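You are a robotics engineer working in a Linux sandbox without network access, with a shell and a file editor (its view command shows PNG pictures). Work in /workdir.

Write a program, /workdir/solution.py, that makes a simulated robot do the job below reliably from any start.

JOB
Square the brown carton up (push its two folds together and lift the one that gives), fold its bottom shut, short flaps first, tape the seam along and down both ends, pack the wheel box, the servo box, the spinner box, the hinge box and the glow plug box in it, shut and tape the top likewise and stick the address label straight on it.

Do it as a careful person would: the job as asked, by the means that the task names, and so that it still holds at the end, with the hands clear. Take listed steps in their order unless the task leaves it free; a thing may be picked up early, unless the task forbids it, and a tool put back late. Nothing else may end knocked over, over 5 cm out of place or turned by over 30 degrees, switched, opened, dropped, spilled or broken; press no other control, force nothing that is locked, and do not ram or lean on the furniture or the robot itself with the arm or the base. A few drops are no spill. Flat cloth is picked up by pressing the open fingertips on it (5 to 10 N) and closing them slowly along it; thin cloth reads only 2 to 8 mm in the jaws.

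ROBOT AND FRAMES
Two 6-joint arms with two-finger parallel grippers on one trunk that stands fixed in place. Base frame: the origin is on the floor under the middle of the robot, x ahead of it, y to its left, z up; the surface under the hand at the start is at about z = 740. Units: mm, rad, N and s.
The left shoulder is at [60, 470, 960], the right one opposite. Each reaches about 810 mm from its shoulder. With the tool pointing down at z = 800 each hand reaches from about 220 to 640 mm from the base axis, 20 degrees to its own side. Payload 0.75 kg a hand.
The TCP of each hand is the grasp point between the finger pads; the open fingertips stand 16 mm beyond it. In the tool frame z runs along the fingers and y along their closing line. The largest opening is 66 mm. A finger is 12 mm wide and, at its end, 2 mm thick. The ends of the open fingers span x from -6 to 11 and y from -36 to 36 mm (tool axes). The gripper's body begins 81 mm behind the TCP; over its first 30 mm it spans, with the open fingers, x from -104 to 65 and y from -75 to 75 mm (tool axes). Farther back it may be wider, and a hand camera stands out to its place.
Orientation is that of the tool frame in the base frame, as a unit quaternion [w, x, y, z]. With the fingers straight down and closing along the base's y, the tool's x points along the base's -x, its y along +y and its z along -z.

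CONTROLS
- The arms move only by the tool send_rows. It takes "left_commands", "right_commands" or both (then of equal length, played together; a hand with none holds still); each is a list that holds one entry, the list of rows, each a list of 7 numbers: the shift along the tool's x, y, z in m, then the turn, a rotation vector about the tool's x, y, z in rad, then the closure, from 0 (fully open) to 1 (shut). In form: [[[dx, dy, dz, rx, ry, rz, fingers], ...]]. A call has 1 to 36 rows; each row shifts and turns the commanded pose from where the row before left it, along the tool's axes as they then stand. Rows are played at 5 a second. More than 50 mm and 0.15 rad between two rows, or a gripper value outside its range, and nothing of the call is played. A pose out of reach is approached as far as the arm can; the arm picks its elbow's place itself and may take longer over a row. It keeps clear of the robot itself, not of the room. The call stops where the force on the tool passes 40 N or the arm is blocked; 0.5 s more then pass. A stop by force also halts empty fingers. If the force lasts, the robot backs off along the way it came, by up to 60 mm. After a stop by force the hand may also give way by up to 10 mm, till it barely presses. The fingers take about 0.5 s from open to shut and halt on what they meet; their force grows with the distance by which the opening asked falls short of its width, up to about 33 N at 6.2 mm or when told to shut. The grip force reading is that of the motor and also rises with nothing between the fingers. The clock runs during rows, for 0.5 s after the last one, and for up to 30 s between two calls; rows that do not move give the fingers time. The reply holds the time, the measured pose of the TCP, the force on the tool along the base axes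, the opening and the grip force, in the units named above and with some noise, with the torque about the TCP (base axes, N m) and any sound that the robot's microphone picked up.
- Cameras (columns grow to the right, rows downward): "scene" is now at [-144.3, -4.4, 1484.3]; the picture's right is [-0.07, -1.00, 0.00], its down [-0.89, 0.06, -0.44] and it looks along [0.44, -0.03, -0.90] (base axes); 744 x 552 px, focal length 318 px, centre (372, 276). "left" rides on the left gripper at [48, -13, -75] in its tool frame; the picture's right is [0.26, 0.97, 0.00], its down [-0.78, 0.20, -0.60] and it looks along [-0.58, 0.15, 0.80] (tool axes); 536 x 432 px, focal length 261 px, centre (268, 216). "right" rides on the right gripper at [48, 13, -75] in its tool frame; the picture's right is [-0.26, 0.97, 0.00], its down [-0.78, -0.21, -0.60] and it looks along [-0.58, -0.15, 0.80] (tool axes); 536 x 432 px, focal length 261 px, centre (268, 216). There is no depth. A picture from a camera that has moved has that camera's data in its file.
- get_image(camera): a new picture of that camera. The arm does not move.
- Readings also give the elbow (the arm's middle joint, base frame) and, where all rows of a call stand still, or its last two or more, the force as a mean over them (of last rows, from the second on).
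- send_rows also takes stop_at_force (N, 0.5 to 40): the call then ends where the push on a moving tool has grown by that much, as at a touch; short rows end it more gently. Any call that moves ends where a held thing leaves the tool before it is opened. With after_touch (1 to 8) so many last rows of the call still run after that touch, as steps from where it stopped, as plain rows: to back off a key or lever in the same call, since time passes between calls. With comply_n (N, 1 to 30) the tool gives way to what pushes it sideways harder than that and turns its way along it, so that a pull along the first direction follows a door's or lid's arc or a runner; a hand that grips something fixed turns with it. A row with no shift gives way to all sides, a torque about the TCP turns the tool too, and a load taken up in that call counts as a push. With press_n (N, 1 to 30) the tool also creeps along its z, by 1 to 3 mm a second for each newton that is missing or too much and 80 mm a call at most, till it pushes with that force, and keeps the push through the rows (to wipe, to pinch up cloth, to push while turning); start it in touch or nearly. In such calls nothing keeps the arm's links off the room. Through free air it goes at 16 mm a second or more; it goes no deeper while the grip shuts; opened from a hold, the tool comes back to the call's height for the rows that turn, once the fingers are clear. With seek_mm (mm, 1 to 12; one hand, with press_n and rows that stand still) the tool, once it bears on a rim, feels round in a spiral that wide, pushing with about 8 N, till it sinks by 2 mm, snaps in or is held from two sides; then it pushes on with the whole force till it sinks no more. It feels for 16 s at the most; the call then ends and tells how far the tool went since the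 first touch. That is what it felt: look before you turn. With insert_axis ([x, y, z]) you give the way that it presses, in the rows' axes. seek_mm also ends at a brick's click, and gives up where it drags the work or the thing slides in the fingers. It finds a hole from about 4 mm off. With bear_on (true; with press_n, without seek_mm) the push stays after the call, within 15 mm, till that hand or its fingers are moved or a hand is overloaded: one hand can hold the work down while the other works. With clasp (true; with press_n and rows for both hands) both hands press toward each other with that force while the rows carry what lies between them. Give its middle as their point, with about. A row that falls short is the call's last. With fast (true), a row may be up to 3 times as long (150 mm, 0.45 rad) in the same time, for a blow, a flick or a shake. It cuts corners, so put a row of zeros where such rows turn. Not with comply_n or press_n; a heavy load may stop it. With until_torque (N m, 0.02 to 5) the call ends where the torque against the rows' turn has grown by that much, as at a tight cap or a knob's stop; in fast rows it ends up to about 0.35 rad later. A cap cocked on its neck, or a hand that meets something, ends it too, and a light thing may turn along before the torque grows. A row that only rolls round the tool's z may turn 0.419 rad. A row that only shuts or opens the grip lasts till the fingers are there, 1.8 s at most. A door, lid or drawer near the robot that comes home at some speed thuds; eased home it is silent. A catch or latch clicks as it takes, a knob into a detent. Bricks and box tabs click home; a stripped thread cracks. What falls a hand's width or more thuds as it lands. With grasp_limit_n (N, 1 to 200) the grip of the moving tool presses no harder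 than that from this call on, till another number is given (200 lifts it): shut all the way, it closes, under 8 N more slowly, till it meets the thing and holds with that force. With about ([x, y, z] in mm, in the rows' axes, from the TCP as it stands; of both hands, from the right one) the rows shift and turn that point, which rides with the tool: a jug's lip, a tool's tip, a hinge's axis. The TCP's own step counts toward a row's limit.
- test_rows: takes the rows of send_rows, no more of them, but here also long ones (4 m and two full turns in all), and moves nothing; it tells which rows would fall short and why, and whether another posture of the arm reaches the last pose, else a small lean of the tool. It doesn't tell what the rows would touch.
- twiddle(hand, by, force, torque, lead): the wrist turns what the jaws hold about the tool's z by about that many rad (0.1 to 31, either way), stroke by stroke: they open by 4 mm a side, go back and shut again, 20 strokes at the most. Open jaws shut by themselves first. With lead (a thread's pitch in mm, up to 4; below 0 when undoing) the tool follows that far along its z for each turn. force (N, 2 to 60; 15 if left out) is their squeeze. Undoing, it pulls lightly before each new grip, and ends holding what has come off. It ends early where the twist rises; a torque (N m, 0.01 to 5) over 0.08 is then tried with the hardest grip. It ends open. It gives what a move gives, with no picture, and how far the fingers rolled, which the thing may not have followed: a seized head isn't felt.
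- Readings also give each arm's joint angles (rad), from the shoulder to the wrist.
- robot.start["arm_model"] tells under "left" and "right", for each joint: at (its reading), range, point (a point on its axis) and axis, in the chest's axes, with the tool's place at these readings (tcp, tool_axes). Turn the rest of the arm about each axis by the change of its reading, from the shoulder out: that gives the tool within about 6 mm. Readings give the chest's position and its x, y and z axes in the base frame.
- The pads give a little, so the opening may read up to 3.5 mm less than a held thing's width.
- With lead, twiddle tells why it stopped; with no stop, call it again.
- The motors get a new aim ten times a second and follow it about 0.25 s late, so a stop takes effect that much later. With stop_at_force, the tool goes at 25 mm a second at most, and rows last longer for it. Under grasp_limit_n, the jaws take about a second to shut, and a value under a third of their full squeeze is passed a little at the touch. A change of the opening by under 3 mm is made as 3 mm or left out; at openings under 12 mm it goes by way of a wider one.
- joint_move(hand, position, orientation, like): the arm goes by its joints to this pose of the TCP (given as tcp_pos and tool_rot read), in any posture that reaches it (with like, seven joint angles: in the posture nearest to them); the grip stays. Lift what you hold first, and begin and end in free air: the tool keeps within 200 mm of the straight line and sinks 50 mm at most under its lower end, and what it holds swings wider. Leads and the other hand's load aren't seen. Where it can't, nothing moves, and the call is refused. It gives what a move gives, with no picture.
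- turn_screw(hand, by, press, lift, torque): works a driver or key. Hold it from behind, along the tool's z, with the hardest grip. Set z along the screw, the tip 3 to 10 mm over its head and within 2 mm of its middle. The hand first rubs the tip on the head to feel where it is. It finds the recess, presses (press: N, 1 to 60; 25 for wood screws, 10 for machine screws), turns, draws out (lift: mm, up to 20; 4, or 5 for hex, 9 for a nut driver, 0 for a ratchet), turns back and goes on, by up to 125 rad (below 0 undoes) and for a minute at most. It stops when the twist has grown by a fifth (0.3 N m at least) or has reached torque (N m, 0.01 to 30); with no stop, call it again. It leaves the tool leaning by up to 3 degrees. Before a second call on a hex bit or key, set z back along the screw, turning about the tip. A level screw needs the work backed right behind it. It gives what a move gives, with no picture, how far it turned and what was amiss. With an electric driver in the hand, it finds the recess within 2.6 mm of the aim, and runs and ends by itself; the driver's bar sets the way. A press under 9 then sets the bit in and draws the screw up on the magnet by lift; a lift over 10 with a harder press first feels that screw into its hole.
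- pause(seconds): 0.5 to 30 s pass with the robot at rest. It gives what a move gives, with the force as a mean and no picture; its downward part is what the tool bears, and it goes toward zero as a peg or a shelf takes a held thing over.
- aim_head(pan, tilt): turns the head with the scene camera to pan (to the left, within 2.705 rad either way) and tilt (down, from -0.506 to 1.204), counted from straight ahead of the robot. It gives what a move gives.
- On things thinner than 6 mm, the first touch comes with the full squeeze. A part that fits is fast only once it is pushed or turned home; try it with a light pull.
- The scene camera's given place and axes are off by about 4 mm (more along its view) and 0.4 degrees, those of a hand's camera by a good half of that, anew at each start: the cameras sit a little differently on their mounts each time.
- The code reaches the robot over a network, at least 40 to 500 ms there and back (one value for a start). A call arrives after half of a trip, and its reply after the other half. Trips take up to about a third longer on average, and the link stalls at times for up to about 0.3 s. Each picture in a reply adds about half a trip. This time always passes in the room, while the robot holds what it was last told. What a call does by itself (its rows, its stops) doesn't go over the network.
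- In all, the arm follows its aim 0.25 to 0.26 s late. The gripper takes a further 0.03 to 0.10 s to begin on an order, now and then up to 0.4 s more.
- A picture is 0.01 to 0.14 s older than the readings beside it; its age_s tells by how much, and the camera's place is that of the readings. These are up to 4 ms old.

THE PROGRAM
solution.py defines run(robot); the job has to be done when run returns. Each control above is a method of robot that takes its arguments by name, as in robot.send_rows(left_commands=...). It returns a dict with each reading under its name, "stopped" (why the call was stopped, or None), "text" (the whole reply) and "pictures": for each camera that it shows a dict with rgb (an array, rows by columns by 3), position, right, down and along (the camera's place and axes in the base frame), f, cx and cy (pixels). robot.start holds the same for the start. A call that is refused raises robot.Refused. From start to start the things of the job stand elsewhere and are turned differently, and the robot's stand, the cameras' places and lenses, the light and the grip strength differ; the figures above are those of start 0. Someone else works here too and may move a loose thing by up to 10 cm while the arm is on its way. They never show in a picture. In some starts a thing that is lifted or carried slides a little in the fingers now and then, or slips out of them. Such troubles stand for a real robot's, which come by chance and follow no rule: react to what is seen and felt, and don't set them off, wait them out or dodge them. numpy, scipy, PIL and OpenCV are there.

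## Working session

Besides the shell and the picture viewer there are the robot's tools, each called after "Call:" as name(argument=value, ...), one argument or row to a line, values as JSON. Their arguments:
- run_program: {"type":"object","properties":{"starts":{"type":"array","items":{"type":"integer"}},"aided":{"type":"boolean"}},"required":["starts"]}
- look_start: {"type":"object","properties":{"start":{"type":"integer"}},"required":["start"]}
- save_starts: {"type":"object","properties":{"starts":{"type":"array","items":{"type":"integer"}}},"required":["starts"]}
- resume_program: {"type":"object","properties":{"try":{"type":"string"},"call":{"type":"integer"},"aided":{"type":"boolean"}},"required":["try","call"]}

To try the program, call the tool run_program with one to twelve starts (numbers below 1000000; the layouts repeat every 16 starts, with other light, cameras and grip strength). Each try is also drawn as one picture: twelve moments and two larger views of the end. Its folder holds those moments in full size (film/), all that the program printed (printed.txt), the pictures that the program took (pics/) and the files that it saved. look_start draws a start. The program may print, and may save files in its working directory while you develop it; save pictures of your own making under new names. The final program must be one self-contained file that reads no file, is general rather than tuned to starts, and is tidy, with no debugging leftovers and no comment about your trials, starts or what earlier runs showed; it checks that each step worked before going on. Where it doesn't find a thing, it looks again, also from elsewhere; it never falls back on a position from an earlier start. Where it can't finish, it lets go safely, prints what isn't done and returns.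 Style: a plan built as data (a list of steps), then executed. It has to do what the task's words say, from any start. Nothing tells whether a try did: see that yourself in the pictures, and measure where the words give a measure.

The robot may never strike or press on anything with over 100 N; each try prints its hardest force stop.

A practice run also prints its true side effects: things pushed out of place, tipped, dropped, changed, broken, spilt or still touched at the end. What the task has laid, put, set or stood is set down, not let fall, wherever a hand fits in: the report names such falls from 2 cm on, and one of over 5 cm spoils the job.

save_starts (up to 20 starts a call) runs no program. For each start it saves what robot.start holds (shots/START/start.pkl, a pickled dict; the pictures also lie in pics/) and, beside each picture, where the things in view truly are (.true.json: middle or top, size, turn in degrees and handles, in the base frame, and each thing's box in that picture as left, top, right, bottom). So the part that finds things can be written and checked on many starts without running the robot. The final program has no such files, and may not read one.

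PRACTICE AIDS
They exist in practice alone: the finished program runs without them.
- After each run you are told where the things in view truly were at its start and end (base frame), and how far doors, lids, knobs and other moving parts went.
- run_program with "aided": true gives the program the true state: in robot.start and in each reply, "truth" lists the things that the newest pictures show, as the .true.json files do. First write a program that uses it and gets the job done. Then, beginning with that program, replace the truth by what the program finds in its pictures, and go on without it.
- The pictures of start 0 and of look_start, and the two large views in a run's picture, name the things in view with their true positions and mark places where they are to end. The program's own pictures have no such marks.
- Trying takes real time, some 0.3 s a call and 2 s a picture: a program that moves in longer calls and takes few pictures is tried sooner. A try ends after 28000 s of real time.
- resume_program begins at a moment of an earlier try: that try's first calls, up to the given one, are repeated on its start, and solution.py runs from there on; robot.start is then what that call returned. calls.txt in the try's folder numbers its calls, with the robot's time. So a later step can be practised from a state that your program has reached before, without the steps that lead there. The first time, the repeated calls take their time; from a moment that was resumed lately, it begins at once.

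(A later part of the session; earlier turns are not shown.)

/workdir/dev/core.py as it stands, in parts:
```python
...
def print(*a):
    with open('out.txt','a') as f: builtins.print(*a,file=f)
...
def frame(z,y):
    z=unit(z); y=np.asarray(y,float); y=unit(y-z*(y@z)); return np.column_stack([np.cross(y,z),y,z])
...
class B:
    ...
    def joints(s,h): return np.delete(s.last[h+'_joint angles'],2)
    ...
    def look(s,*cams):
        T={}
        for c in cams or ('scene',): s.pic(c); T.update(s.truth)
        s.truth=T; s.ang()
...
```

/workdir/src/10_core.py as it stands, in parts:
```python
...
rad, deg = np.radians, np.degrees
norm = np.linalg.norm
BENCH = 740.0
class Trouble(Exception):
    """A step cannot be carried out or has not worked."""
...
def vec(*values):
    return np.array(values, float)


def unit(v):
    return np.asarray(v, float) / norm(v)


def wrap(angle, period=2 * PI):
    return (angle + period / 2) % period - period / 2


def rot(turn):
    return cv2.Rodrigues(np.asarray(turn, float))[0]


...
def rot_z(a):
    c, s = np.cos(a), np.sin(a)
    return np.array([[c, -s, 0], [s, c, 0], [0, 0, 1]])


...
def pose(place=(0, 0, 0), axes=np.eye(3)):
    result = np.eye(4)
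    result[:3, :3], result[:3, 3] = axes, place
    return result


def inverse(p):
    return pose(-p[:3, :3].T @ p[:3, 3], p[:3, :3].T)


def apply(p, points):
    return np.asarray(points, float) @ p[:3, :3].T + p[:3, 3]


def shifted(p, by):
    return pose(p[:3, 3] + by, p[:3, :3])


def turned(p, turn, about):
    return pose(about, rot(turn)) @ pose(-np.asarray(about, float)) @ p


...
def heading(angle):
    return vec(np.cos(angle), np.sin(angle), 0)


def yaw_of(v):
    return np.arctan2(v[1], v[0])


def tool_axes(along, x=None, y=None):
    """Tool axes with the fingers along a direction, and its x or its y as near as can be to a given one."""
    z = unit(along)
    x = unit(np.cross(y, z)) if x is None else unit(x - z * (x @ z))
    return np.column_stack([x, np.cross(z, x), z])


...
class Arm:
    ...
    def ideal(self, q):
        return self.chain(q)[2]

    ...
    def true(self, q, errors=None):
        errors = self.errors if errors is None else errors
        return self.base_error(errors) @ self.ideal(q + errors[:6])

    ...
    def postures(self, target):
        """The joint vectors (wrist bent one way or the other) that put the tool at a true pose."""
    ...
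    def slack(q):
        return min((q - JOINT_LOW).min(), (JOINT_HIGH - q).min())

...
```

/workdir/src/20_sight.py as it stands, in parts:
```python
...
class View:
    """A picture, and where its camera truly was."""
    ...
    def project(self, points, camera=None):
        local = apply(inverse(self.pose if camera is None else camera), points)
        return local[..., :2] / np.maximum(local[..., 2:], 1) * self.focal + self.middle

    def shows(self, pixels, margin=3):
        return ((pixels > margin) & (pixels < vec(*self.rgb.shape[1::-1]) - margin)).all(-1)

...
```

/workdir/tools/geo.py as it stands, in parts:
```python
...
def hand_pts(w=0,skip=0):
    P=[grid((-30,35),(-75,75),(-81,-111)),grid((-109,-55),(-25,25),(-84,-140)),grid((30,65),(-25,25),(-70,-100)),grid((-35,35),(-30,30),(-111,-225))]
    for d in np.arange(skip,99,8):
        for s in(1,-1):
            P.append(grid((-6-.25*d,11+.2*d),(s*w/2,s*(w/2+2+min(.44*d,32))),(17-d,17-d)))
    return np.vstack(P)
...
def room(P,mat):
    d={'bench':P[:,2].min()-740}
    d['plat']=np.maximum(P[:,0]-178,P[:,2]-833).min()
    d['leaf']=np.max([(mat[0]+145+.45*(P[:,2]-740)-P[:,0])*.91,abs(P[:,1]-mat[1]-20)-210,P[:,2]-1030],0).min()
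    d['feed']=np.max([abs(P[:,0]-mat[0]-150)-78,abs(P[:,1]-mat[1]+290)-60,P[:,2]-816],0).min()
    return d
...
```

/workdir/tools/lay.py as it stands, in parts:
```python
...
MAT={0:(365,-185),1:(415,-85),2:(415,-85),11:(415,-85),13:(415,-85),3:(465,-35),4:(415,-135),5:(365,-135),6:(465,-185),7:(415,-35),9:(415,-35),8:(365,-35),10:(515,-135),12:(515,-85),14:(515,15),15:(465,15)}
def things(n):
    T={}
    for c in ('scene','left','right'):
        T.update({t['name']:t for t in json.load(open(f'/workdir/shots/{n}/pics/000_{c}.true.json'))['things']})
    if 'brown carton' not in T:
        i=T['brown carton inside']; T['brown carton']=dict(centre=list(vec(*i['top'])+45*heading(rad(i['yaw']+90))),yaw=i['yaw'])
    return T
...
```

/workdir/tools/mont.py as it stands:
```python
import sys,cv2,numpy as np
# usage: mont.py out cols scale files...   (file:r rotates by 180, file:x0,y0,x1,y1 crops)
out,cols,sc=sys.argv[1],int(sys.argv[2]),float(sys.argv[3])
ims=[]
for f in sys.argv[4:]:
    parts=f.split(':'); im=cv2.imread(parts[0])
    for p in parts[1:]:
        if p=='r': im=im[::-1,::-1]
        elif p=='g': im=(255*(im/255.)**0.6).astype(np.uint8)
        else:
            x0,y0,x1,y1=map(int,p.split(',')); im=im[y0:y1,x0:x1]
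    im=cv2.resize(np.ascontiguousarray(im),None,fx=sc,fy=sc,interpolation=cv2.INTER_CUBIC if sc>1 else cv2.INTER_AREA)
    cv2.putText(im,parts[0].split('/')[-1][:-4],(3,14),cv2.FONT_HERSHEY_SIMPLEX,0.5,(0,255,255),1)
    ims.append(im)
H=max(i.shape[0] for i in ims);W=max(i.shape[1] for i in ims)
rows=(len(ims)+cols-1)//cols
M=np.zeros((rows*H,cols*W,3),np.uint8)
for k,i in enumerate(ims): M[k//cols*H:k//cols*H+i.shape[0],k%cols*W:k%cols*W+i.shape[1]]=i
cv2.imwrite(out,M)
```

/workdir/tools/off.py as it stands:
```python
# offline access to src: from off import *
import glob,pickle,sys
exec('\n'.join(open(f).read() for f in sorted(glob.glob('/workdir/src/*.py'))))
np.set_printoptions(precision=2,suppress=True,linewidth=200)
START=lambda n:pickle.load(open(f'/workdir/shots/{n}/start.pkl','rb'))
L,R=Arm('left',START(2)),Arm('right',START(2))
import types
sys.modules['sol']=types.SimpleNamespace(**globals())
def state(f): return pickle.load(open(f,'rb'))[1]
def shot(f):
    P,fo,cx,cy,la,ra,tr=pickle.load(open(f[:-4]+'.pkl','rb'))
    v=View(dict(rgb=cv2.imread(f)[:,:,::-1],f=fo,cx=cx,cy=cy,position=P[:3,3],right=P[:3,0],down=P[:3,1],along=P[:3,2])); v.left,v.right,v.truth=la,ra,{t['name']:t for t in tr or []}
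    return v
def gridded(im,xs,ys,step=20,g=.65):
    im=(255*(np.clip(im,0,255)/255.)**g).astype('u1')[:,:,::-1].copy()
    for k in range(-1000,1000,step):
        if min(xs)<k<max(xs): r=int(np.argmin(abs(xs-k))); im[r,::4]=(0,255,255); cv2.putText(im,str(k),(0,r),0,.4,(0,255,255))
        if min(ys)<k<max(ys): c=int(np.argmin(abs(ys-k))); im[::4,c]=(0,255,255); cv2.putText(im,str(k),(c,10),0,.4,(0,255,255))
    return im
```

```bash
cd /workdir; tools/show 200,110,560,380 4 1
```

```text
191 368s l goal [393. 120. 902.] err [-0.5 2.5 -6.5] 1.2 F [ 8. -7.1 10.2] w 2.5 g 33.4 
191 368s r goal [317. -90. 902.] err [-3. 3.4 0.2] 1.0 F [-1.2 0.4 10.6] w 2.5 g 32.7 
 snap1 call 195 btf=-50 bw=92 fbf=90 ftf=-49 lbf=95 ltf=0 lw=87 rtf=0 ('carton', [426.0, -7.0, 792.0], -111.0, 90)
[355. 20. 740.]
202 386s l goal [496. 343. 763.] err [-2.5 1.3 -0.1] 0.4 F [0.5 0. 6.3] w 38.1 g 33.0 
203 387s l goal [496. 343. 893.] err [-0.1 3. -3. ] 0.3 F [-0.3 -0.7 -4.6] w 38.1 g 33.2 
206 397s l goal [306. -18. 779.] err [ 1.6 3. -0.6] 0.5 F [ 1.8 -2. 1.4] w 38.1 g 32.9 
 snap2 call 207 bbf=90 btf=-50 bw=92 fbf=90 lbf=95 rbf=90 rtf=0 rw=87 ('carton', [426.0, -7.0, 792.0], -111.0, 90) ('box', [301.0, -18.0, 766.0], 159.0, 16)
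215 411s l goal [286. 283. 765.] err [-3.1 -0.5 -3.1] 0.4 F [ 3.6 -1. 10.7] w 34.7 g 32.9 
216 412s l goal [286. 283. 895.] err [-0.5 -1.5 -2.1] 0.2 F [-0.5 -0.6 -5.1] w 34.7 g 32.9 
219 421s l goal [366. -41. 781.] err [-3.4 -1.6 -0.6] 0.7 F [-5.8 9.1 7.6] w 34.7 g 32.9 
 snap3 call 220 bbf=90 bw=92 fbf=90 ftf=-49 lbf=95 rbf=90 rtf=0 rw=87 ('carton', [427.0, -7.0, 792.0], -111.0, 90) ('box', [361.0, -48.0, 763.0], -21.0, 15)
229 438s l goal [410. 219. 769.] err [-1.3 1.8 -1.6] 0.5 F [ 1.9 -1.3 6. ] w 47.9 g 32.9 
230 440s l goal [410. 219. 899.] err [-1.3 0.2 -1.9] 0.5 F [-0.1 -0.6 -4.8] w 47.9 g 32.4 
233 451s l goal [347. 78. 786.] err [-2.6 1.8 -2.5] 0.6 F [ 7.9 -10.4 -3.8] w 47.9 g 33.0 
 snap4 call 234 bbf=90 btf=-50 bw=92 fbf=90 lbf=92 ltf=0 lw=87 rbf=90 ('carton', [427.0, -7.0, 792.0], -111.0, 90) ('box', [354.0, 80.0, 770.0], 159.0, 16)
243 467s l goal [321. 365. 773.] err [ 0.8 0.3 -1.4] 0.3 F [-0.8 0.8 2.4] w 0.0 g 25.4 
244 469s l goal [321. 365. 903.] err [ 2. 2.6 -1.8] 0.4 F [-0.1 -0.3 -3.7] w 0.0 g 25.9 
247 476s l goal [325. 32. 785.] err [-1.2 -0.5 -3. ] 0.3 F [ 1.5 -1.6 3. ] w 0.0 g 25.9 
 snap5 call 248 bbf=90 btf=-50 bw=92 fbf=90 lbf=90 lw=87 rbf=90 rw=87 ('carton', [427.0, -7.0, 792.0], -111.0, 90) ('box', [303.0, 300.0, 755.0], -176.0, 0)
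257 493s l goal [278. 215. 783.] err [-1.3 1.9 -2.5] 0.5 F [-0.4 1.2 4.5] w 40.3 g 32.7 
258 495s l goal [278. 215. 913.] err [-0.4 -0.3 -2.9] 0.4 F [ 0.4 0.2 -4.9] w 40.3 g 32.4 
261 502s l goal [385. 8. 795.] err [-1.7 2.3 -6.1] 0.7 F [-4.7 7.1 1.6] w 40.3 g 33.0 
 snap6 call 262 bbf=90 bw=92 fbf=90 ftf=-49 lbf=90 lw=87 rbf=90 rw=87 ('carton', [427.0, -7.0, 792.0], -111.0, 90) ('box', [391.0, 7.0, 769.0], 157.0, 0)
 snap7 call 266 bbf=90 btf=-50 bw=92 lbf=90 ltf=0 lw=87 rtf=0 rw=87 ('carton', [427.0, -7.0, 792.0], -111.0, 90)
wheel box [59.2 21.6 20. ] 159.0 0
servo box [242.8 148.9 15. ] -176.0 0
spinner box [ -0.2 -38.6 24. ] 157.0 0
hinge box [-56.1 37.4 17. ] 159.0 0
glow plug box [-57.6 -28.5 18. ] -23.0 0
== saved packed at call 266 t 508.5
```

View /workdir/v/a.png

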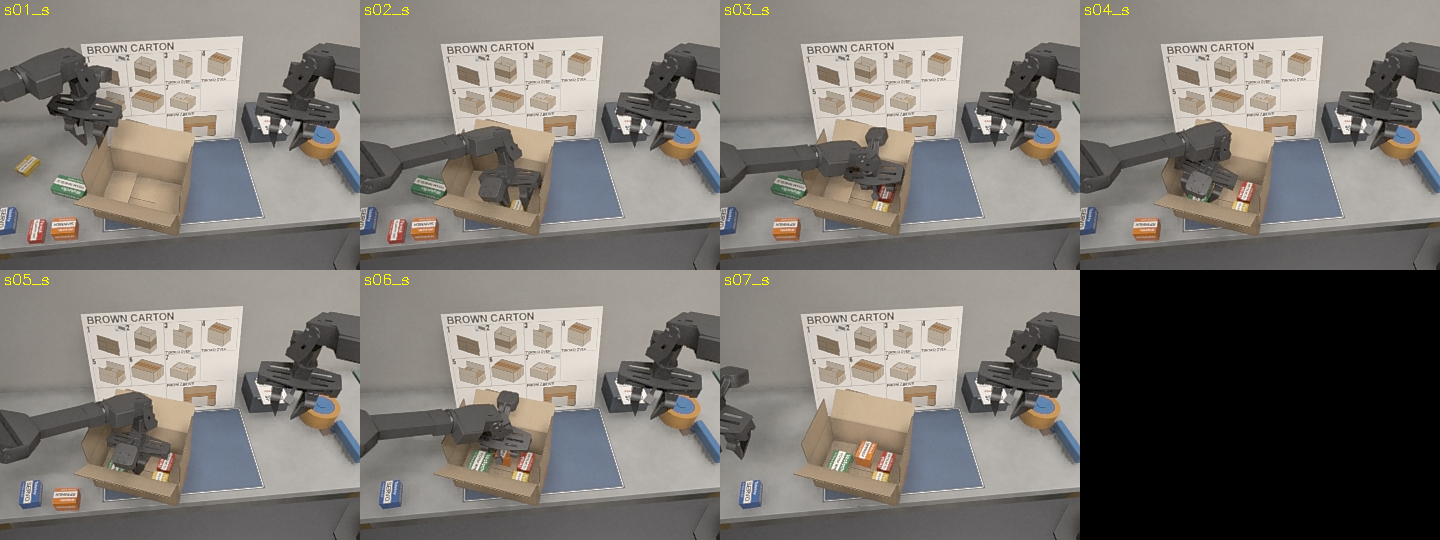

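```bash
cd /workdir
cd tools; python3 - <<'E'
from lay import *
for n in range(16):
    T=things(n); print(n,MAT[n],[(k,t['centre'],t['yaw'],t.get('size')) for k,t in T.items() if 'leaflet' in k or 'gun' in k or 'feeder' in k],START(n)['head pan, tilt'], START(n)['pictures']['scene']['f'])
E
cd ..; python3 tools/mont.py v/a.png 2 2 shots/4/pics/000_scene.png:g:200,40,600,290 shots/8/pics/000_scene.png:g:160,40,560,290 shots/10/pics/000_scene.png:g:200,20,600,270 shots/14/pics/000_scene.png:g:160,20,560,270
```

```text
0 (365, -185) [('carton leaflet', [577.0, -165.0, 885.0], -90.0, [420.0, 136.0, 290.0])] [-0.07, 1.112] 317.9
1 (415, -85) [('carton leaflet', [627.0, -65.0, 885.0], -90.0, [420.0, 136.0, 290.0])] [-0.087, 0.904] 344.0
2 (415, -85) [] [-0.065, 0.777] 330.1
3 (465, -35) [] [-0.04, 0.934] 334.2
4 (415, -135) [] [0.096, 0.986] 285.6
5 (365, -135) [] [0.037, 0.958] 278.7
6 (465, -185) [('carton leaflet', [677.0, -165.0, 885.0], -90.0, [420.0, 136.0, 290.0])] [0.021, 0.962] 307.3
7 (415, -35) [] [0.143, 0.998] 318.3
8 (365, -35) [] [0.192, 0.745] 315.0
9 (415, -35) [] [0.3, 0.942] 281.7
10 (515, -135) [] [0.009, 0.88] 347.2
11 (415, -85) [('carton leaflet', [627.0, -65.0, 885.0], -90.0, [420.0, 136.0, 290.0])] [0.148, 0.768] 317.5
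12 (515, -85) [] [0.223, 0.637] 293.1
13 (415, -85) [('blue tape gun', [454.0, -518.0, 769.0], 5.0, [307.0, 125.0, 58.0]), ('label feeder', [581.0, -375.0, 777.0], -90.0, [120.0, 118.0, 75.0])] [0.143, 0.712] 285.4
14 (515, 15) [] [0.159, 0.693] 361.9
15 (465, 15) [] [0.051, 0.892] 356.0
```

View /workdir/v/a.png

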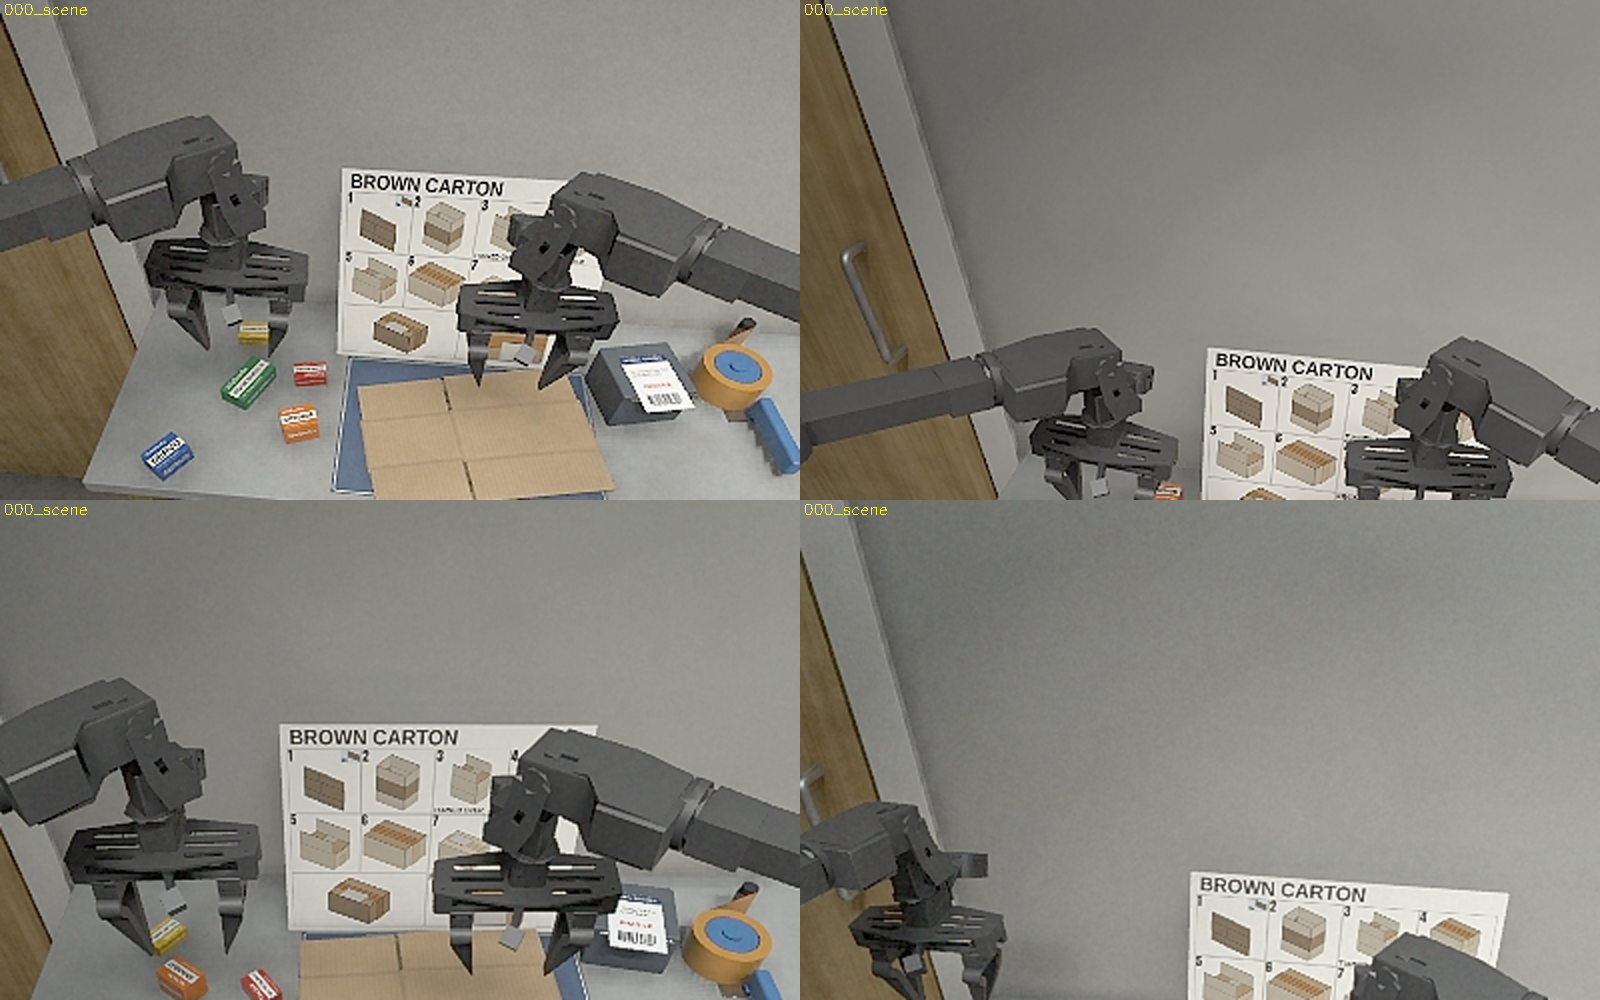

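```bash
cd /workdir; cat tools/cal.py | head -70; echo ------; cat tools/cal2.py; echo; cat dev/e3.py | head -30; ls runs/006_start2 | head -8;  ls runs/006_start2 | wc -l
```

```text
exec(open('/workdir/dev/core.py').read().replace("def print(","def print_("))
import glob,sys
from scipy.optimize import least_squares
from scipy.ndimage import map_coordinates
def sample(img,uv): return cv2.remap(img,(uv[...,0]-.5).astype('f4'),(uv[...,1]-.5).astype('f4'),cv2.INTER_LINEAR,borderValue=0)
def proj(pos,C,pic,P):
    c=(P-pos)@C; return c[...,:2]/np.maximum(c[...,2:],1)*pic['f']+[pic['cx'],pic['cy']]
def matpts(m):
    cx,cy,hx,hy=m; P=[];N=[]
    for sx in (-1,1):
        for t in np.linspace(-.97,.97,40): P.append((cx+sx*hx,cy+t*hy,740.3));N.append((-sx,0,0))
        for t in np.linspace(-.96,.96,28): P.append((cx+t*hx,cy+sx*hy,740.3));N.append((0,-sx,0))
    return np.array(P),np.array(N,float)
def measure(pic,pos,C,m,W):
    P,N=matpts(m); rgb=cv2.GaussianBlur(pic['rgb'].astype('f4'),(0,0),0.7); lum=rgb.mean(2); blue=(rgb[...,2]-rgb[...,0])/(rgb.sum(2)+20)
    uv=proj(pos,C,pic,P); t=proj(pos,C,pic,P+np.cross(N,Z))-uv; t/=np.linalg.norm(t,axis=1)[:,None]; n=t[:,::-1]*[1,-1]
    sc=((proj(pos,C,pic,P+N)-uv)*n).sum(1); n*=np.sign(sc)[:,None]; sc=abs(sc)
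    s=np.arange(-W,W+.1,.5); H,Wd=lum.shape
    def prof(img,off): return sum(sample(img,uv[:,None]+n[:,None]*(s[None]+off[:,None])[...,None]+t[:,None]*k) for k in(-1.5,0,1.5))/3
    d=np.maximum(1.6,2.5*sc)
    l0,l1,l2=prof(lum,0*d),prof(lum,d),prof(lum,-d)
    score=(2*l0-l1-l2)/(l0+20)*(prof(blue,1.6*d)>0.04)*(np.minimum(l0-l1,l0-l2)>0)
    k=score.argmax(1);i=np.arange(len(k));ok=(score[i,k]>0.15)&(k>0)&(k<len(s)-1); k=np.clip(k,1,len(s)-2)
    r=2*l0-l1-l2; a,b,c=r[i,k-1],r[i,k],r[i,k+1]; off=s[k]+.5*np.clip(.5*(a-c)/np.minimum(a-2*b+c,-1e-6),-1,1)
    hit=uv+n*off[:,None]; ok&=(hit>6).all(1)&(hit<[Wd-6,H-6]).all(1)&((P-pos)@C[:,2]>50)
    return np.where(ok)[0],hit[ok],n[ok]
def load(run):
    D=[]
    for f in sorted(glob.glob(f'/workdir/runs/{run}/pic*.pkl')):
        cam,nl,pic,rd,_=pickle.load(open(f,'rb'))
        C=np.column_stack([pic['right'],pic['down'],pic['along']]); d=dict(cam=cam,pic=pic,rd=rd,C=Rot.from_matrix(C).as_matrix(),pos=np.array(pic['position']),nl=nl)
        if cam!='scene': d['q']=np.delete(rd[cam+'_joint angles'],2); d['p']=A(*rd[cam+'_tcp_pos']); d['R']=q2R(rd[cam+'_tool_rot'])
        D.append(d)
    return D
if __name__=='__main__':
    run=sys.argv[1]; D=[d for d in load(run) if d['cam']!='scene']; m=A(415,-85,141.5,206.5)
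    for d in D:
        x=np.zeros(6)
        def cam(x): return d['pos']+x[:3],rv(x[3:]/1000)@d['C']
        for W in (22,12,5,3):
            idx,hit,n=measure(d['pic'],*cam(x),m,W); P=matpts(m)[0][idx]
            f=lambda x:np.r_[((proj(*cam(x),d['pic'],P)-hit)*n).sum(1),x[:3]/40,x[3:]/200]
            r=least_squares(f,x,loss='soft_l1' if W>10 else 'cauchy',f_scale=max(.4,W/10)); x=r.x
        d['x']=x; d['obs']=(idx,hit,n); cov=np.linalg.inv(r.jac.T@r.jac)*.09
        pos,C=cam(x); Rt=C@d['C'].T; tcp=pos+Rt@(d['p']-d['pos'])
        print(d['cam'][0],len(idx),'%.2f'%np.median(abs(r.fun)),d['q'].round(1),'tcp',(tcp-d['p']).round(1),'rot',deg(x[3:]/1000).round(1),'tool',deg(d['R'].T@x[3:]/1000).round(1),np.sqrt(np.diag(cov))[:3].max().round(1))
    for d in D: d['pic']={k:v for k,v in d['pic'].items() if k!='rgb'}
    pickle.dump(D,open(f'/workdir/runs/{run}/cal.pkl','wb'))
------
import sys; sys.argv.append('')
exec(open('/workdir/tools/cal.py').read().split("if __name__")[0])
def gtorque(h,q):
    # unit-ish gravity torques (N m) from rough link masses
    p,R,P,Ax=fk(h,q,True); S,E,W=P[0],P[2],P[3]
    bodies=[(1,S+(E-S)*.65,.8),(2,E+(W-E)*.35,.32),(3,E+(W-E)*.8,.41),(4,W+R[:,2]*45,.12),(5,W+R[:,2]*85-R[:,0]*10,.55)]
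    return np.array([sum(Ax[j]@np.cross((c-P[j])/1000,-9.81*m*Z) for k,c,m in bodies if k>=j) for j in range(6)])
def fit(run,h,use,verbose=True):
    D=[d for d in load(run) if d['cam']==h]; L=pickle.load(open(f'/workdir/runs/{run}/log.pkl','rb'))
    for d in D:
        d['g']=gtorque(h,d['q']); d['Cp']=d['R'].T@(d['pos']-d['p']); d['CR']=d['R'].T@d['C']
        J=jac(h,d['q']);J[:3]/=1000; d['tau']=J.T@np.r_[d['rd'][h+'_ft_force'],d['rd'][h+'_ft_torque']]
        d['dir']=np.tanh((L[d['nl']-1][0][h]-L[d['nl']-2][0][h])/0.02)
        d['fp'],d['fR']=fk(h,d['q'])
    m0=A(415,-85,141.5,206.5)
    # x: off6 mount6 sag6 back6 dir6 mat4 base6
    sig=np.r_[[60]*6,[3]*3,[6]*3,[20]*6,[20]*6,[20]*6,.01,.01,2,2,[5]*3,[10]*3]
    for k,sl in dict(sag=slice(12,18),back=slice(18,24),dir=slice(24,30),base=slice(34,40)).items():
        if k not in use: sig[sl]=1e-3
    def cam(x,d):
        q=d['q']+(x[:6]+x[12:18]*d['g']+x[18:24]*np.tanh(d['g']/0.03)+x[24:30]*d['dir'])/1000
        p,R=fk(h,q); p=p+d['p']-d['fp']; R=R@d['fR'].T@d['R']; Rb=rv(x[37:40]/1000); p=SH[h]+Rb@(p-SH[h])+x[34:37]; R=Rb@R
        return p+R@(d['Cp']+x[6:9]),R@rv(x[9:12]/1000)@d['CR']
    x=np.zeros(40)
    for W in (30,20,10,4,3):
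        for d in D: d['obs']=measure(d['pic'],*cam(x,d),m0+x[30:34],W)
        def f(z):
            x=z*sig; P=matpts(m0+x[30:34])[0]
            return np.concatenate([((proj(*cam(x,d),d['pic'],P[d['obs'][0]])-d['obs'][1])*d['obs'][2]).sum(1) for d in D]+[z*2])
        r=least_squares(f,x/sig,loss='soft_l1',f_scale=max(.5,W/10),max_nfev=12); x=r.x*sig
    e=r.fun[:-40]; print(run,h,use,'n',len(e),'med %.2f p90 %.2f'%(np.median(abs(e)),np.percentile(abs(e),90)))
    print('   off',x[:6].round(1),'mount',x[6:12].round(1),'mat',x[30:34].round(1))
    for k,sl in dict(sag=slice(12,18),back=slice(18,24),dir=slice(24,30),base=slice(34,40)).items():
        if k in use: print('  ',k,x[sl].round(1))
    return D,x,cam
if __name__=='__main__':
  for use in ((),('sag','back','dir','base')):
    for run in ('006_start2','006_start13'):
        for h in SG: fit(run,h,use)

def run(robot):
    b=B(robot)
    robot.aim_head(pan=-0.1,tilt=0.9)
    be=rad(35)
    RL=frame((0,-np.sin(be),-np.cos(be)),X); RR=frame((0,np.sin(be),-np.cos(be)),-X)
    tipL=lambda p:(p-16*RL[:,2],RL); tipR=lambda p:(p-16*RR[:,2],RR)
    b.jgo(left=tipL(A(420,125,860)),right=tipR(A(420,-295,860)))
    b.go(left=tipL(A(420,125,770)),right=tipR(A(420,-295,770)))
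    for z in (760,752,745,738): b.go(left=tipL(A(420,125,z)),right=tipR(A(420,-295,z)),step=4)
    b.look('scene','left','right')
    b.go(left=tipL(A(420,103,740)),right=tipR(A(420,-275,742)),step=4); b.look()
    for d in (8,16,24):
        b.go(right=tipR(A(420,-275+d,742)),step=3); b.look()
    for a in (10,20,30,45,60,75,90,100):
        a=rad(a); b.go(right=tipR(A(420,-120-135*np.cos(a),742+135*np.sin(a))),step=6); b.look()
    b.go(right=tipR(A(420,-200,930)),step=10); b.look()
    robot.pause(seconds=5); b.look()
cal.pkl
calls.txt
film
film.png
log.pkl
out.txt
pic000.pkl
pic001.pkl
68
```

```bash
cd /workdir/tools; cat > views.py <<'E'
from lay import *
import geo
rng=np.random.default_rng(int(sys.argv[1]))
S=START(2); MOUNT={a:View(S['pictures'][a.side],a) for a in(L,R)}
SIG=np.r_[[.02,.015,.015,.05,.04,.04],[4]*3,[.004]*3,[2]*3,[.003]*3]
def line(m):
    t=np.linspace(-.95,.95,16)
    P=[(m[0]+s*140.7,m[1]+k*205.7,740) for s in(1,-1) for k in t]+[(m[0]+k*140.7,m[1]+s*205.7,740) for s in(1,-1) for k in t]
    return np.array(P),np.array([Y]*32+[X]*32)
def tool(a,m,v):
    ex,ey,ez,tx,ty,roll=v; s=-a.sign
    eye=vec(m[0]+ex,m[1]+s*ey,740+ez); al=unit(vec(m[0]+tx,m[1]+s*ty,740)-eye)
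    cam=pose(eye,tool_axes(al,y=heading(s*rad(roll))))
    return cam@inverse(MOUNT[a].mount)
def info(a,m,v):
    T=tool(a,m,v); qs=[wrap(q) for q in a.postures(T)]; qs=[q for q in qs if a.slack(q)>.15 and abs(q[4])>.3]
    if not qs: return None
    q=min(qs,key=lambda q:abs(q[3])); P=apply(T,geo.hand_pts(66))
    if min(geo.room(P,m).values())<40 or P[:,2].min()<850 or ((P[:,1]-m[1])*-a.sign).min()<25: return None
    P,D=line(m); V=MOUNT[a]
    def px(e,P): return V.project(P,a.true(q,e)@pose(V.mount[:3,3]+e[12:15],rot(e[15:18])@V.mount[:3,:3]))
    z=np.zeros(18); p=px(z,P); t=px(z,P+D)-p; n=t[:,::-1]*(1,-1)/norm(t,axis=1)[:,None]
    ok=V.shows(p,25)&~((p[:,1]<215)&(abs(p[:,0]-268)>60))&(P[:,0]<m[0]+135)
    J=np.stack([((px(np.eye(18)[i]*SIG[i]*.01,P)-p)*n).sum(1)*100 for i in range(18)],1)[ok]/.6
    return J.T@J,q
def tests(a):
    out=[]; r=np.random.default_rng(1)
    while len(out)<40:
        p=vec(r.uniform(280,600),-a.sign*r.uniform(-100,500),r.uniform(760,980)); T=pose(p,tool_axes((*r.normal(size=2)*.45,-1),x=heading(r.uniform(0,6.3))))
        qs=[wrap(q) for q in a.postures(T) if a.slack(wrap(q))>0]
        if qs: q=qs[r.integers(len(qs))]; out.append(np.stack([(a.true(q,np.eye(18)[i]*SIG[i]*.01)-a.ideal(q))[:3,3]*100 for i in range(18)],1))
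    return np.vstack(out)
cases=[(a,m) for a in(L,R) for m in((365,-185),(515,-135),(515,15),(365,-35))]; TJ={a:tests(a) for a in(L,R)}; W={a:TJ[a].T@TJ[a]/40 for a in(L,R)}
C=[]
while len(C)<260:
    v=np.round(vec(rng.uniform(-200,80),rng.uniform(100,400),rng.uniform(200,400),rng.uniform(-100,60),rng.uniform(0,200),rng.uniform(-180,180))/10)*10
    I=[]
    for a,m in cases:
        I.append(info(a,m,v))
        if sum(i is None for i in I)>1: break
    else: C.append((v,np.array([np.zeros((18,18)) if i is None else i[0] for i in I]),[None if i is None else i[1] for i in I]))
def score(idx):
    A=np.eye(18)+sum(C[i][1] for i in idx)
    return np.array([np.trace(W[a]@np.linalg.inv(A[k])) for k,(a,m) in enumerate(cases)])**.5
for N in (5,8):
    idx=list(range(N))
    for it in range(3):
        for k in range(N): idx[k]=min(range(len(C)),key=lambda i:(score(idx[:k]+[i]+idx[k+1:])**2).sum())
    print(score(idx))
    for i in idx: print(tuple(C[i][0].astype(int).tolist()),[q.round(1) for q in C[i][2][1:8:4] if q is not None],sum(q is None for q in C[i][2]))
E
time python3 views.py 0
```

```text
[0.95 0.83 0.77 0.84 0.91 0.84 0.8  0.92]
(-30, 380, 280, 10, 30, 120) [array([ 0.3,  0.4,  2. , -1. , -1. , -2.3]), array([-0.4,  0.4,  2. ,  1.5,  1.4,  1. ])] 0
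(-40, 340, 230, -90, 90, -70) [array([ 0.5,  0.9,  0.8,  0.4,  1.8, -0.9]), array([ 0. ,  0.6,  1.4,  0.2,  1.7, -1.5])] 0
(-130, 190, 280, -40, 190, 50) [array([0.7, 0.5, 1.3, 0.5, 1.1, 1.1]), array([0.1, 0.2, 1.9, 0.5, 1.2, 0.5])] 0
(-180, 330, 310, -90, 200, -140) [array([ 1.1,  0.1,  1.9, -0.9,  1. , -1. ]), array([ 0.3, -0.5,  2.5, -0.6,  0.5, -1.8])] 0
(-110, 150, 290, 30, 50, -160) [array([ 1.1,  0.7,  1.1, -1.1,  1.1, -1.2]), array([ 0.8,  0.1,  2.2, -1.5,  0.7, -0.8])] 0
[0.67 0.66 0.55 0.53 0.58 0.57 0.54 0.53]
(80, 380, 260, 30, 20, 150) [array([ 0.3,  0.5,  1.6, -1.4, -0.7, -1.3]), array([-0.3,  0.5,  1.6,  1.4,  1.2,  1.8])] 0
(-40, 340, 230, -90, 90, -70) [array([ 0.5,  0.9,  0.8,  0.4,  1.8, -0.9]), array([ 0. ,  0.6,  1.4,  0.2,  1.7, -1.5])] 0
(-50, 150, 280, -50, 190, 50) [array([0.2, 0.5, 1.3, 0.4, 1.6, 0.8])] 1
(-180, 330, 310, -90, 200, -140) [array([ 1.1,  0.1,  1.9, -0.9,  1. , -1. ]), array([ 0.3, -0.5,  2.5, -0.6,  0.5, -1.8])] 0
(-170, 190, 240, -10, 80, -50) [array([ 1. ,  0.8,  0.9, -0.2,  1.5, -0.1]), array([ 0.6,  0.1,  2. , -0.2,  1. , -0.4])] 0
(-110, 120, 300, -50, 30, 80) [array([0.8, 0.6, 1.3, 0.9, 0.8, 1.3]), array([0.2, 0.2, 2. , 1.1, 1. , 0.6])] 0
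(-170, 350, 270, 10, 200, 70) [array([ 0.4,  0.2,  2.2,  1.5,  0.8, -0.1]), array([-0.4,  0.2,  2.1,  1. ,  1.4, -0.3])] 0
(-170, 280, 250, -40, 30, 90) [array([ 0.6,  0.4,  2.1,  2. ,  1. , -0.2]), array([-0.3,  0.3,  2.3,  1.3,  1.5, -0.2])] 0
real	0m7.050s
user	0m7.169s
sys	0m0.036s
```

```bash
cd /workdir; cat > src/20_sight.py <<'E'
# ---------------------------------------------------------------- pictures

class View:
    """A picture, where its camera truly was, and what parts of the robot stood in its way."""

    def __init__(self, picture, arm=None, blockers=(np.zeros((0, 3)), np.zeros(0))):
        self.rgb = np.asarray(picture['rgb'], np.float32)
        self.focal, self.middle = picture['f'], vec(picture['cx'], picture['cy'])
        axes = Rotation.from_matrix(np.column_stack([picture['right'], picture['down'], picture['along']]))
        self.pose = self.told = pose(picture['position'], axes.as_matrix())
        self.arm, self.blockers = arm, blockers
        if arm:
            self.joints = arm.joints.copy()
            self.residue = inverse(arm.ideal(arm.joints)) @ arm.read_pose
            self.mount = inverse(arm.read_pose) @ self.told
            self.pose = self.placed(arm.errors)

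    def placed(self, errors):
        """The camera's pose under a guess at its errors (those of its arm, if it rides on one)."""
        if not self.arm:
            return self.told @ pose(errors[:3], rot(errors[3:]))
        mount = pose(self.mount[:3, 3] + errors[12:15], rot(errors[15:18]) @ self.mount[:3, :3])
        return self.arm.true(self.joints, errors) @ self.residue @ mount

    @property
    def eye(self):
        return self.pose[:3, 3]

    def project(self, points, camera=None):
        local = apply(inverse(self.pose if camera is None else camera), points)
        return local[..., :2] / np.maximum(local[..., 2:], 1) * self.focal + self.middle

    def sees(self, points, margin=4):
        """Which points lie inside the picture and are not hidden by the robot."""
        pixels = self.project(points)
        inside = ((pixels > margin) & (pixels < vec(*self.rgb.shape[1::-1]) - margin)).all(-1)
        centres, radii = self.blockers[0] - self.eye, self.blockers[1]
        far = norm(points - self.eye, axis=-1, keepdims=True)
        depth = (points - self.eye) / far @ centres.T
        square = (centres ** 2).sum(1)
        blocked = (depth > 0) & (depth < far) & (square - depth ** 2 < radii ** 2) & (square > 2 * radii ** 2)
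        return inside & ~blocked.any(-1)

    def sample(self, pixels, image):
        """The image's values at an array of pixel places; zero outside it."""
        grid = (pixels - 0.5).astype(np.float32).reshape(-1, pixels.shape[-2], 2)
        parts = [cv2.remap(image, grid[i:i + 30000], None, cv2.INTER_LINEAR) for i in range(0, len(grid), 30000)]
        return np.concatenate(parts).reshape(pixels.shape[:-1] + image.shape[2:])

    def at(self, points, image):
        return self.sample(self.project(points), image)

    def profiles(self, pixels, normals, offsets, image):
        """The image along short lines through the pixels, smoothed a little across them."""
        lines = pixels[:, None] + normals[:, None] * offsets[..., None]
        return sum(self.sample(lines + k * normals[:, None, ::-1] * (1, -1), image) for k in (-1, 0, 1)) / 3

    def balance(self, grey):
        """Works out colour measures, given the colour that the bare bench has in this camera."""
        red, green, blue = np.moveaxis(cv2.GaussianBlur(self.rgb, (0, 0), 0.6) / np.float32(grey), 2, 0)
        self.light = (red + green + blue) / 3
        chroma = np.dstack([red - (green + blue) / 2, 0.866 * (green - blue)]) / (self.light[..., None] + 0.08)
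        self.chroma = chroma.astype(np.float32)
        return self

    def tint(self, hue, spread, low, high):
        """0 to 1 for each pixel: how far its colour goes from low to high toward a hue (degrees)."""
        a, b = self.chroma[..., 0], self.chroma[..., 1]
        off = np.abs(wrap(np.arctan2(b, a) - rad(hue)))
        return (ramp(np.hypot(a, b), low, high) * ramp(off, rad(1.3 * spread), rad(0.7 * spread))).astype(np.float32)


def ramp(values, low, high):
    return np.clip((values - low) / (high - low), 0, 1)


def peaks(scores, offsets):
    """For each row of scores, the offset of its peak and the score there (zero if the peak is at an end)."""
    rows, best = np.arange(len(scores)), scores.argmax(1)
    k = np.clip(best, 1, len(offsets) - 2)
    a, b, c = (scores[rows, k + d] for d in (-1, 0, 1))
    share = np.clip(0.5 * (a - c) / np.minimum(a - 2 * b + c, -1e-6), -1, 1)
    return offsets[k] + share * (offsets[1] - offsets[0]), np.where(best == k, b, 0)


def grid(xs, ys, z=0):
    return np.array([(x, y, z) for x in xs for y in ys], float)


def on_bench(x, y, yaw):
    return pose((x, y, BENCH), rot_z(yaw))


def plan_of(frame):
    return vec(*frame[:2, 3], yaw_of(frame[:3, 0]))


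# ---------------------------------------------------------------- fitting shapes to pictures
# A shape is an array of convex solids, each given by its corners.

SIGNS = np.array([(x, y, z) for x in (-1, 1) for y in (-1, 1) for z in (-1, 1)], float)


def cuboid(low, high):
    return (vec(*high) + low + SIGNS * (vec(*high) - low)) / 2


def outline(view, shape, count=150):
    """Points along a shape's outline, as weights on its corners, and the outward normals in the picture."""
    pixels = view.project(shape).reshape(-1, 2)
    hulls = [k * len(solid) + cv2.convexHull(np.float32(solid), returnPoints=False).ravel()
             for k, solid in enumerate(pixels.reshape(len(shape), -1, 2))]
    starts, ends = np.concatenate(hulls), np.concatenate([np.roll(hull, -1) for hull in hulls])
    runs = pixels[ends] - pixels[starts]
    lengths = norm(runs, axis=1) + 1e-9
    normals = runs[:, ::-1] * (1, -1) / lengths[:, None]
    spacing = max(1.5, cv2.arcLength(cv2.convexHull(np.float32(pixels)), True) / count)
    counts = np.round(lengths / spacing).astype(int)
    edge = np.repeat(np.arange(len(counts)), counts)
    share = np.concatenate([(np.arange(n) + 0.5) / max(n, 1) for n in counts])
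    weights = np.zeros((len(edge), len(pixels)))
    weights[np.arange(len(edge)), starts[edge]], weights[np.arange(len(edge)), ends[edge]] = 1 - share, share
    beside = view.project(weights @ shape.reshape(-1, 3)) + 0.2 * normals[edge]
    beyond = beside @ normals.T - (pixels[starts] * normals).sum(1)
    firsts = np.cumsum([0] + [len(hull) for hull in hulls[:-1]])
    free = (np.maximum.reduceat(beyond, firsts, axis=1) > 0).all(1)
    return weights[free], normals[edge][free]


def search(view, image, shape, frame, reach, yaws, step):
    """Shifts (by up to reach) and turns a shape's frame to where the image best shows it. Returns frame and score."""
    steps = np.arange(-reach, reach + 1e-6, step)
    shifts = grid(steps, steps)
    best = frame, 0
    for yaw in yaws:
        trial = turned(frame, yaw * Z, frame[:3, 3])
        weights, normals = outline(view, apply(trial, shape), 70)
        points = weights @ apply(trial, shape).reshape(-1, 3)
        out = 1.2 * step * normals @ view.pose[:3, :2].T
        scores = (view.at(points - out + shifts[:, None], image) - view.at(points + out + shifts[:, None], image))
        scores = scores.mean(1) if len(points) else np.zeros(1)
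        if scores.max() > best[1]:
            best = shifted(trial, shifts[scores.argmax()]), scores.max()
    return best


def edges(view, image, shape, reach):
    """Where the image falls off near a shape's outline: weights, normals, pixels, and how many points are in sight."""
    weights, normals = outline(view, shape)
    seen = view.sees(weights @ shape.reshape(-1, 3))
    weights, normals = weights[seen], normals[seen]
    if not seen.any():
        return weights, normals, normals, 0
    pixels = view.project(weights @ shape.reshape(-1, 3))
    offsets = np.arange(-reach - 2.5, reach + 2.51, 0.5)
    kernel = np.float32([[1, 2, 3, 3, 2, 0, -2, -3, -3, -2, -1]]) / 11
    falls = cv2.filter2D(view.profiles(pixels, normals, offsets, image), -1, kernel)[:, 5:-5]
    shift, fall = peaks(falls - 0.1 * (offsets[5:-5] / reach) ** 2, offsets[5:-5])
    found = fall > 0.25
    return weights[found], normals[found], (pixels + normals * shift[:, None])[found], seen.sum()


def fit(sights, guess, spread, reaches=(8, 5, 3, 3)):
    """Fits parameters so that shapes match pictures. A sight is (view, image, function from parameters to shape).
    Returns the parameters and the share of the outline in sight that the pictures bear out."""
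    steps, support = np.zeros(len(guess)), 0.0
    for reach in reaches:
        found = [edges(view, image, shape(guess + steps * spread), reach) for view, image, shape in sights]

        def misses(trial):
            return np.concatenate([((view.project(w @ shape(guess + trial * spread).reshape(-1, 3)) - p) * n).sum(1)
                                   for (view, _, shape), (w, n, p, _) in zip(sights, found)] + [1.5 * trial])

        result = least_squares(misses, steps, loss='cauchy', f_scale=reach / 3, max_nfev=8)
        steps = result.x
        support = (np.abs(result.fun[:-len(guess)]) < 1.5).sum() / max(30, sum(entry[3] for entry in found))
    return guess + steps * spread, support


# ---------------------------------------------------------------- the mat, by which all cameras are calibrated

MAT_HALF, LINE_HALF = vec(145, 210, 0), vec(140.7, 205.7, 0)
MAT = cuboid(-MAT_HALF, MAT_HALF)[None]
LINE = np.vstack([grid((-1, 1), np.linspace(-0.96, 0.96, 44)), grid(np.linspace(-0.95, 0.95, 30), (-1, 1))])
LINE_INWARD = -np.trunc(LINE)
ARM_ERRORS = np.r_[0.02, 0.015, 0.015, 0.05, 0.04, 0.04, [8] * 3, [0.005] * 3, [2] * 3, [0.003] * 3]
HEAD_ERRORS = vec(4, 4, 7, 0.006, 0.006, 0.006)


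def bluish(view):
    return view.tint(215, 40, 0.12, 0.35)


def line_points(mat):
    return apply(mat, LINE * LINE_HALF + 0.3 * Z)


def line_marks(view, mat, reach):
    """Where the mat's white line shows near its expected place: which points, their normals and pixels."""
    points, inward = line_points(mat), LINE_INWARD @ mat[:3, :3].T
    pixels = view.project(points)
    runs = view.project(points + np.cross(inward, Z)) - pixels
    normals = runs[:, ::-1] * (1, -1) / (norm(runs, axis=1, keepdims=True) + 1e-9)
    scale = ((view.project(points + inward) - pixels) * normals).sum(1, keepdims=True)
    normals, beside = normals * np.sign(scale), np.maximum(1.6, 2.5 * np.abs(scale))
    offsets = np.arange(-reach, reach + 0.1, 0.5)
    on, inner, outer = (view.profiles(pixels, normals, offsets + k * beside, view.light) for k in (0, 1, -1))
    on_mat = view.profiles(pixels, normals, offsets + 1.6 * beside, bluish(view)) > 0.5
    shift, height = peaks((2 * on - inner - outer) * on_mat * (on > np.maximum(inner, outer)), offsets)
    found = (height > 0.15) & view.sees(points, -reach)
    return found, normals[found], (pixels + normals * shift[:, None])[found]


def calibrate(views, spread, place, reaches):
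    """Fits errors so that the mat's line falls where the pictures show it. place(errors) gives the mat's frame and
    the cameras' poses. Returns the errors and, for each view, how many points of the line agree."""
    steps = np.zeros(len(spread))
    for reach in reaches:
        mat, cameras = place(steps * spread)
        for view, camera in zip(views, cameras):
            view.pose = camera
        marks = [line_marks(view, mat, reach) for view in views]

        def misses(trial):
            mat, cameras = place(trial * spread)
            return [((view.project(line_points(mat)[found], camera) - pixels) * normals).sum(1)
                    for view, camera, (found, normals, pixels) in zip(views, cameras, marks)]

        steps = least_squares(lambda trial: np.concatenate(misses(trial) + [0.8 * trial]), steps, max_nfev=10,
                              loss='soft_l1' if reach > 8 else 'cauchy', f_scale=max(0.6, reach / 8)).x
    return steps * spread, [int((np.abs(miss) < 0.8).sum()) for miss in misses(steps)]


def bench_grey(views, mat):
    """The colour of the bare bench in some views of one camera."""
    spots = apply(mat, grid(np.linspace(-155, 100, 18), (-300, -260, -230, 230, 260, 300, 350, 400)))
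    colours = np.vstack([view.at(spots, view.rgb)[view.sees(spots)] for view in views])
    if len(colours) < 30:
        raise Trouble('a camera does not see the bench')
    return np.median(colours, axis=0)


def find_mat(view):
    """The mat's frame and the head camera's errors."""
    view.balance(np.median(view.at(grid(range(300, 650, 10), range(-650, 450, 10), BENCH), view.rgb), axis=0))
    rough, _ = search(view, bluish(view), MAT, on_bench(440, -80, 0), 220, rad(np.arange(-12, 13, 3)), 6)
    view.balance(bench_grey([view], rough))
    errors, agree = calibrate([view], np.r_[30, 30, 0.1, HEAD_ERRORS],
                              lambda e: (on_bench(*(plan_of(rough) + e[:3])), [view.placed(e[3:])]), (6, 4, 2, 2))
    if agree[0] < 25:
        raise Trouble('the packing mat is not to be seen')
    return on_bench(*(plan_of(rough) + errors[:3])), errors[3:]
E
cd tools; python3 - <<'E'
exec(open('lay.py').read().split("if __name__")[0].replace('MAT=','MATS='))
import time
_c=calibrate
def calibrate(*a):
    r=_c(*a); print('  agree',r[1],end=' '); return r
import off; off.calibrate=calibrate
for n in range(16):
    v=View(START(n)['pictures']['scene']); t=time.time()
    try:
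        m,e=find_mat(v); c=v.at(apply(m,grid((-100,0,100),(-198,198))),v.chroma); c=np.median(c,0)
        print(n,MATS[n],plan_of(m)*(1,1,57.3),e*(1,1,1,57,57,57),'%.1fs'%(time.time()-t),'hue %.0f sat %.2f'%(deg(np.arctan2(c[1],c[0]))%360,norm(c)),bench_grey([v],m))
    except Trouble as x: print(n,x)
E
```

```text
  agree [55] 0 (365, -185) [ 372.01 -181.08   -0.04] [ 0.09  0.43  7.82  0.05 -0.07  0.04] 0.4s hue 221 sat 0.36 [111.06 111.08 104.92]
  agree [61] 1 (415, -85) [414.47 -85.9   -0.19] [-0.04  0.33  1.7   0.    0.03 -0.03] 0.4s hue 329 sat 0.03 [116.14 114.07 104.44]
  agree [105] 2 (415, -85) [414.85 -82.     0.09] [-0.07  0.79  3.56 -0.06  0.06 -0.07] 0.4s hue 220 sat 0.35 [117.71 114.37 108.39]
  agree [52] 3 (465, -35) [430.   -42.43   0.1 ] [-0.01 -0.15 -0.65 -0.03  0.   -0.  ] 0.4s hue 220 sat 0.33 [119.89 118.5  114.74]
  agree [57] 4 (415, -135) [ 463.39 -138.45   -0.13] [ 0.    0.42  5.48 -0.06 -0.03  0.01] 0.4s hue 219 sat 0.38 [117.19 115.81 109.62]
  agree [26] 5 (365, -135) [ 417.67 -138.4    -0.31] [-0.01 -0.49 -4.51  0.07  0.02 -0.01] 0.4s hue 258 sat 0.06 [122.23 120.72 106.64]
  agree [46] 6 (465, -185) [ 462.77 -185.26   -0.43] [ 0.01  0.3   1.78 -0.02  0.01 -0.01] 0.4s hue 245 sat 0.15 [156.06 155.04 147.07]
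  agree [53] 7 (415, -35) [388.  -38.6   0. ] [ 0.06  0.56  6.78 -0.07 -0.01  0.01] 0.4s hue 220 sat 0.36 [134.49 132.29 122.18]
  agree [62] 8 (365, -35) [413.83 -41.83   0.28] [-0.   -0.84 -3.23  0.21 -0.05  0.05] 0.4s hue 220 sat 0.36 [118.26 119.02 116.  ]
  agree [63] 9 (415, -35) [414.7  -36.79  -0.17] [ 0.    0.57  5.31  0.04  0.01 -0.01] 0.4s hue 221 sat 0.35 [131.35 124.98 111.  ]
  agree [57] 10 (515, -135) [ 508.57 -133.12    0.22] [ 0.08  0.29  2.16 -0.26 -0.2   0.14] 0.4s hue 238 sat 0.07 [101.29 100.67  96.81]
  agree [46] 11 (415, -85) [382.02 -80.54   0.39] [-0.04 -0.95 -3.99  0.03  0.02 -0.02] 0.4s hue 219 sat 0.32 [133.27 133.98 122.42]
  agree [42] 12 (515, -85) [510.27 -87.22   0.02] [-0.06 -1.29 -4.3   0.12  0.03 -0.05] 0.4s hue 220 sat 0.31 [113.5  111.21 102.48]
  agree [93] 13 (415, -85) [421.6  -75.93   0.13] [-0.06 -1.25 -5.81  0.15  0.06 -0.08] 0.4s hue 221 sat 0.35 [142.96 141.19 132.7 ]
  agree [55] 14 (515, 15) [509.27 -35.01   0.6 ] [ 0.01  0.78  2.02 -0.   -0.05  0.07] 0.4s hue 220 sat 0.43 [137.16 134.28 124.68]
  agree [100] 15 (465, 15) [462.5   12.67  -0.07] [ 0.01  0.01  0.33 -0.05 -0.08  0.06] 0.4s hue 219 sat 0.37 [142.1  142.77 132.48]
```

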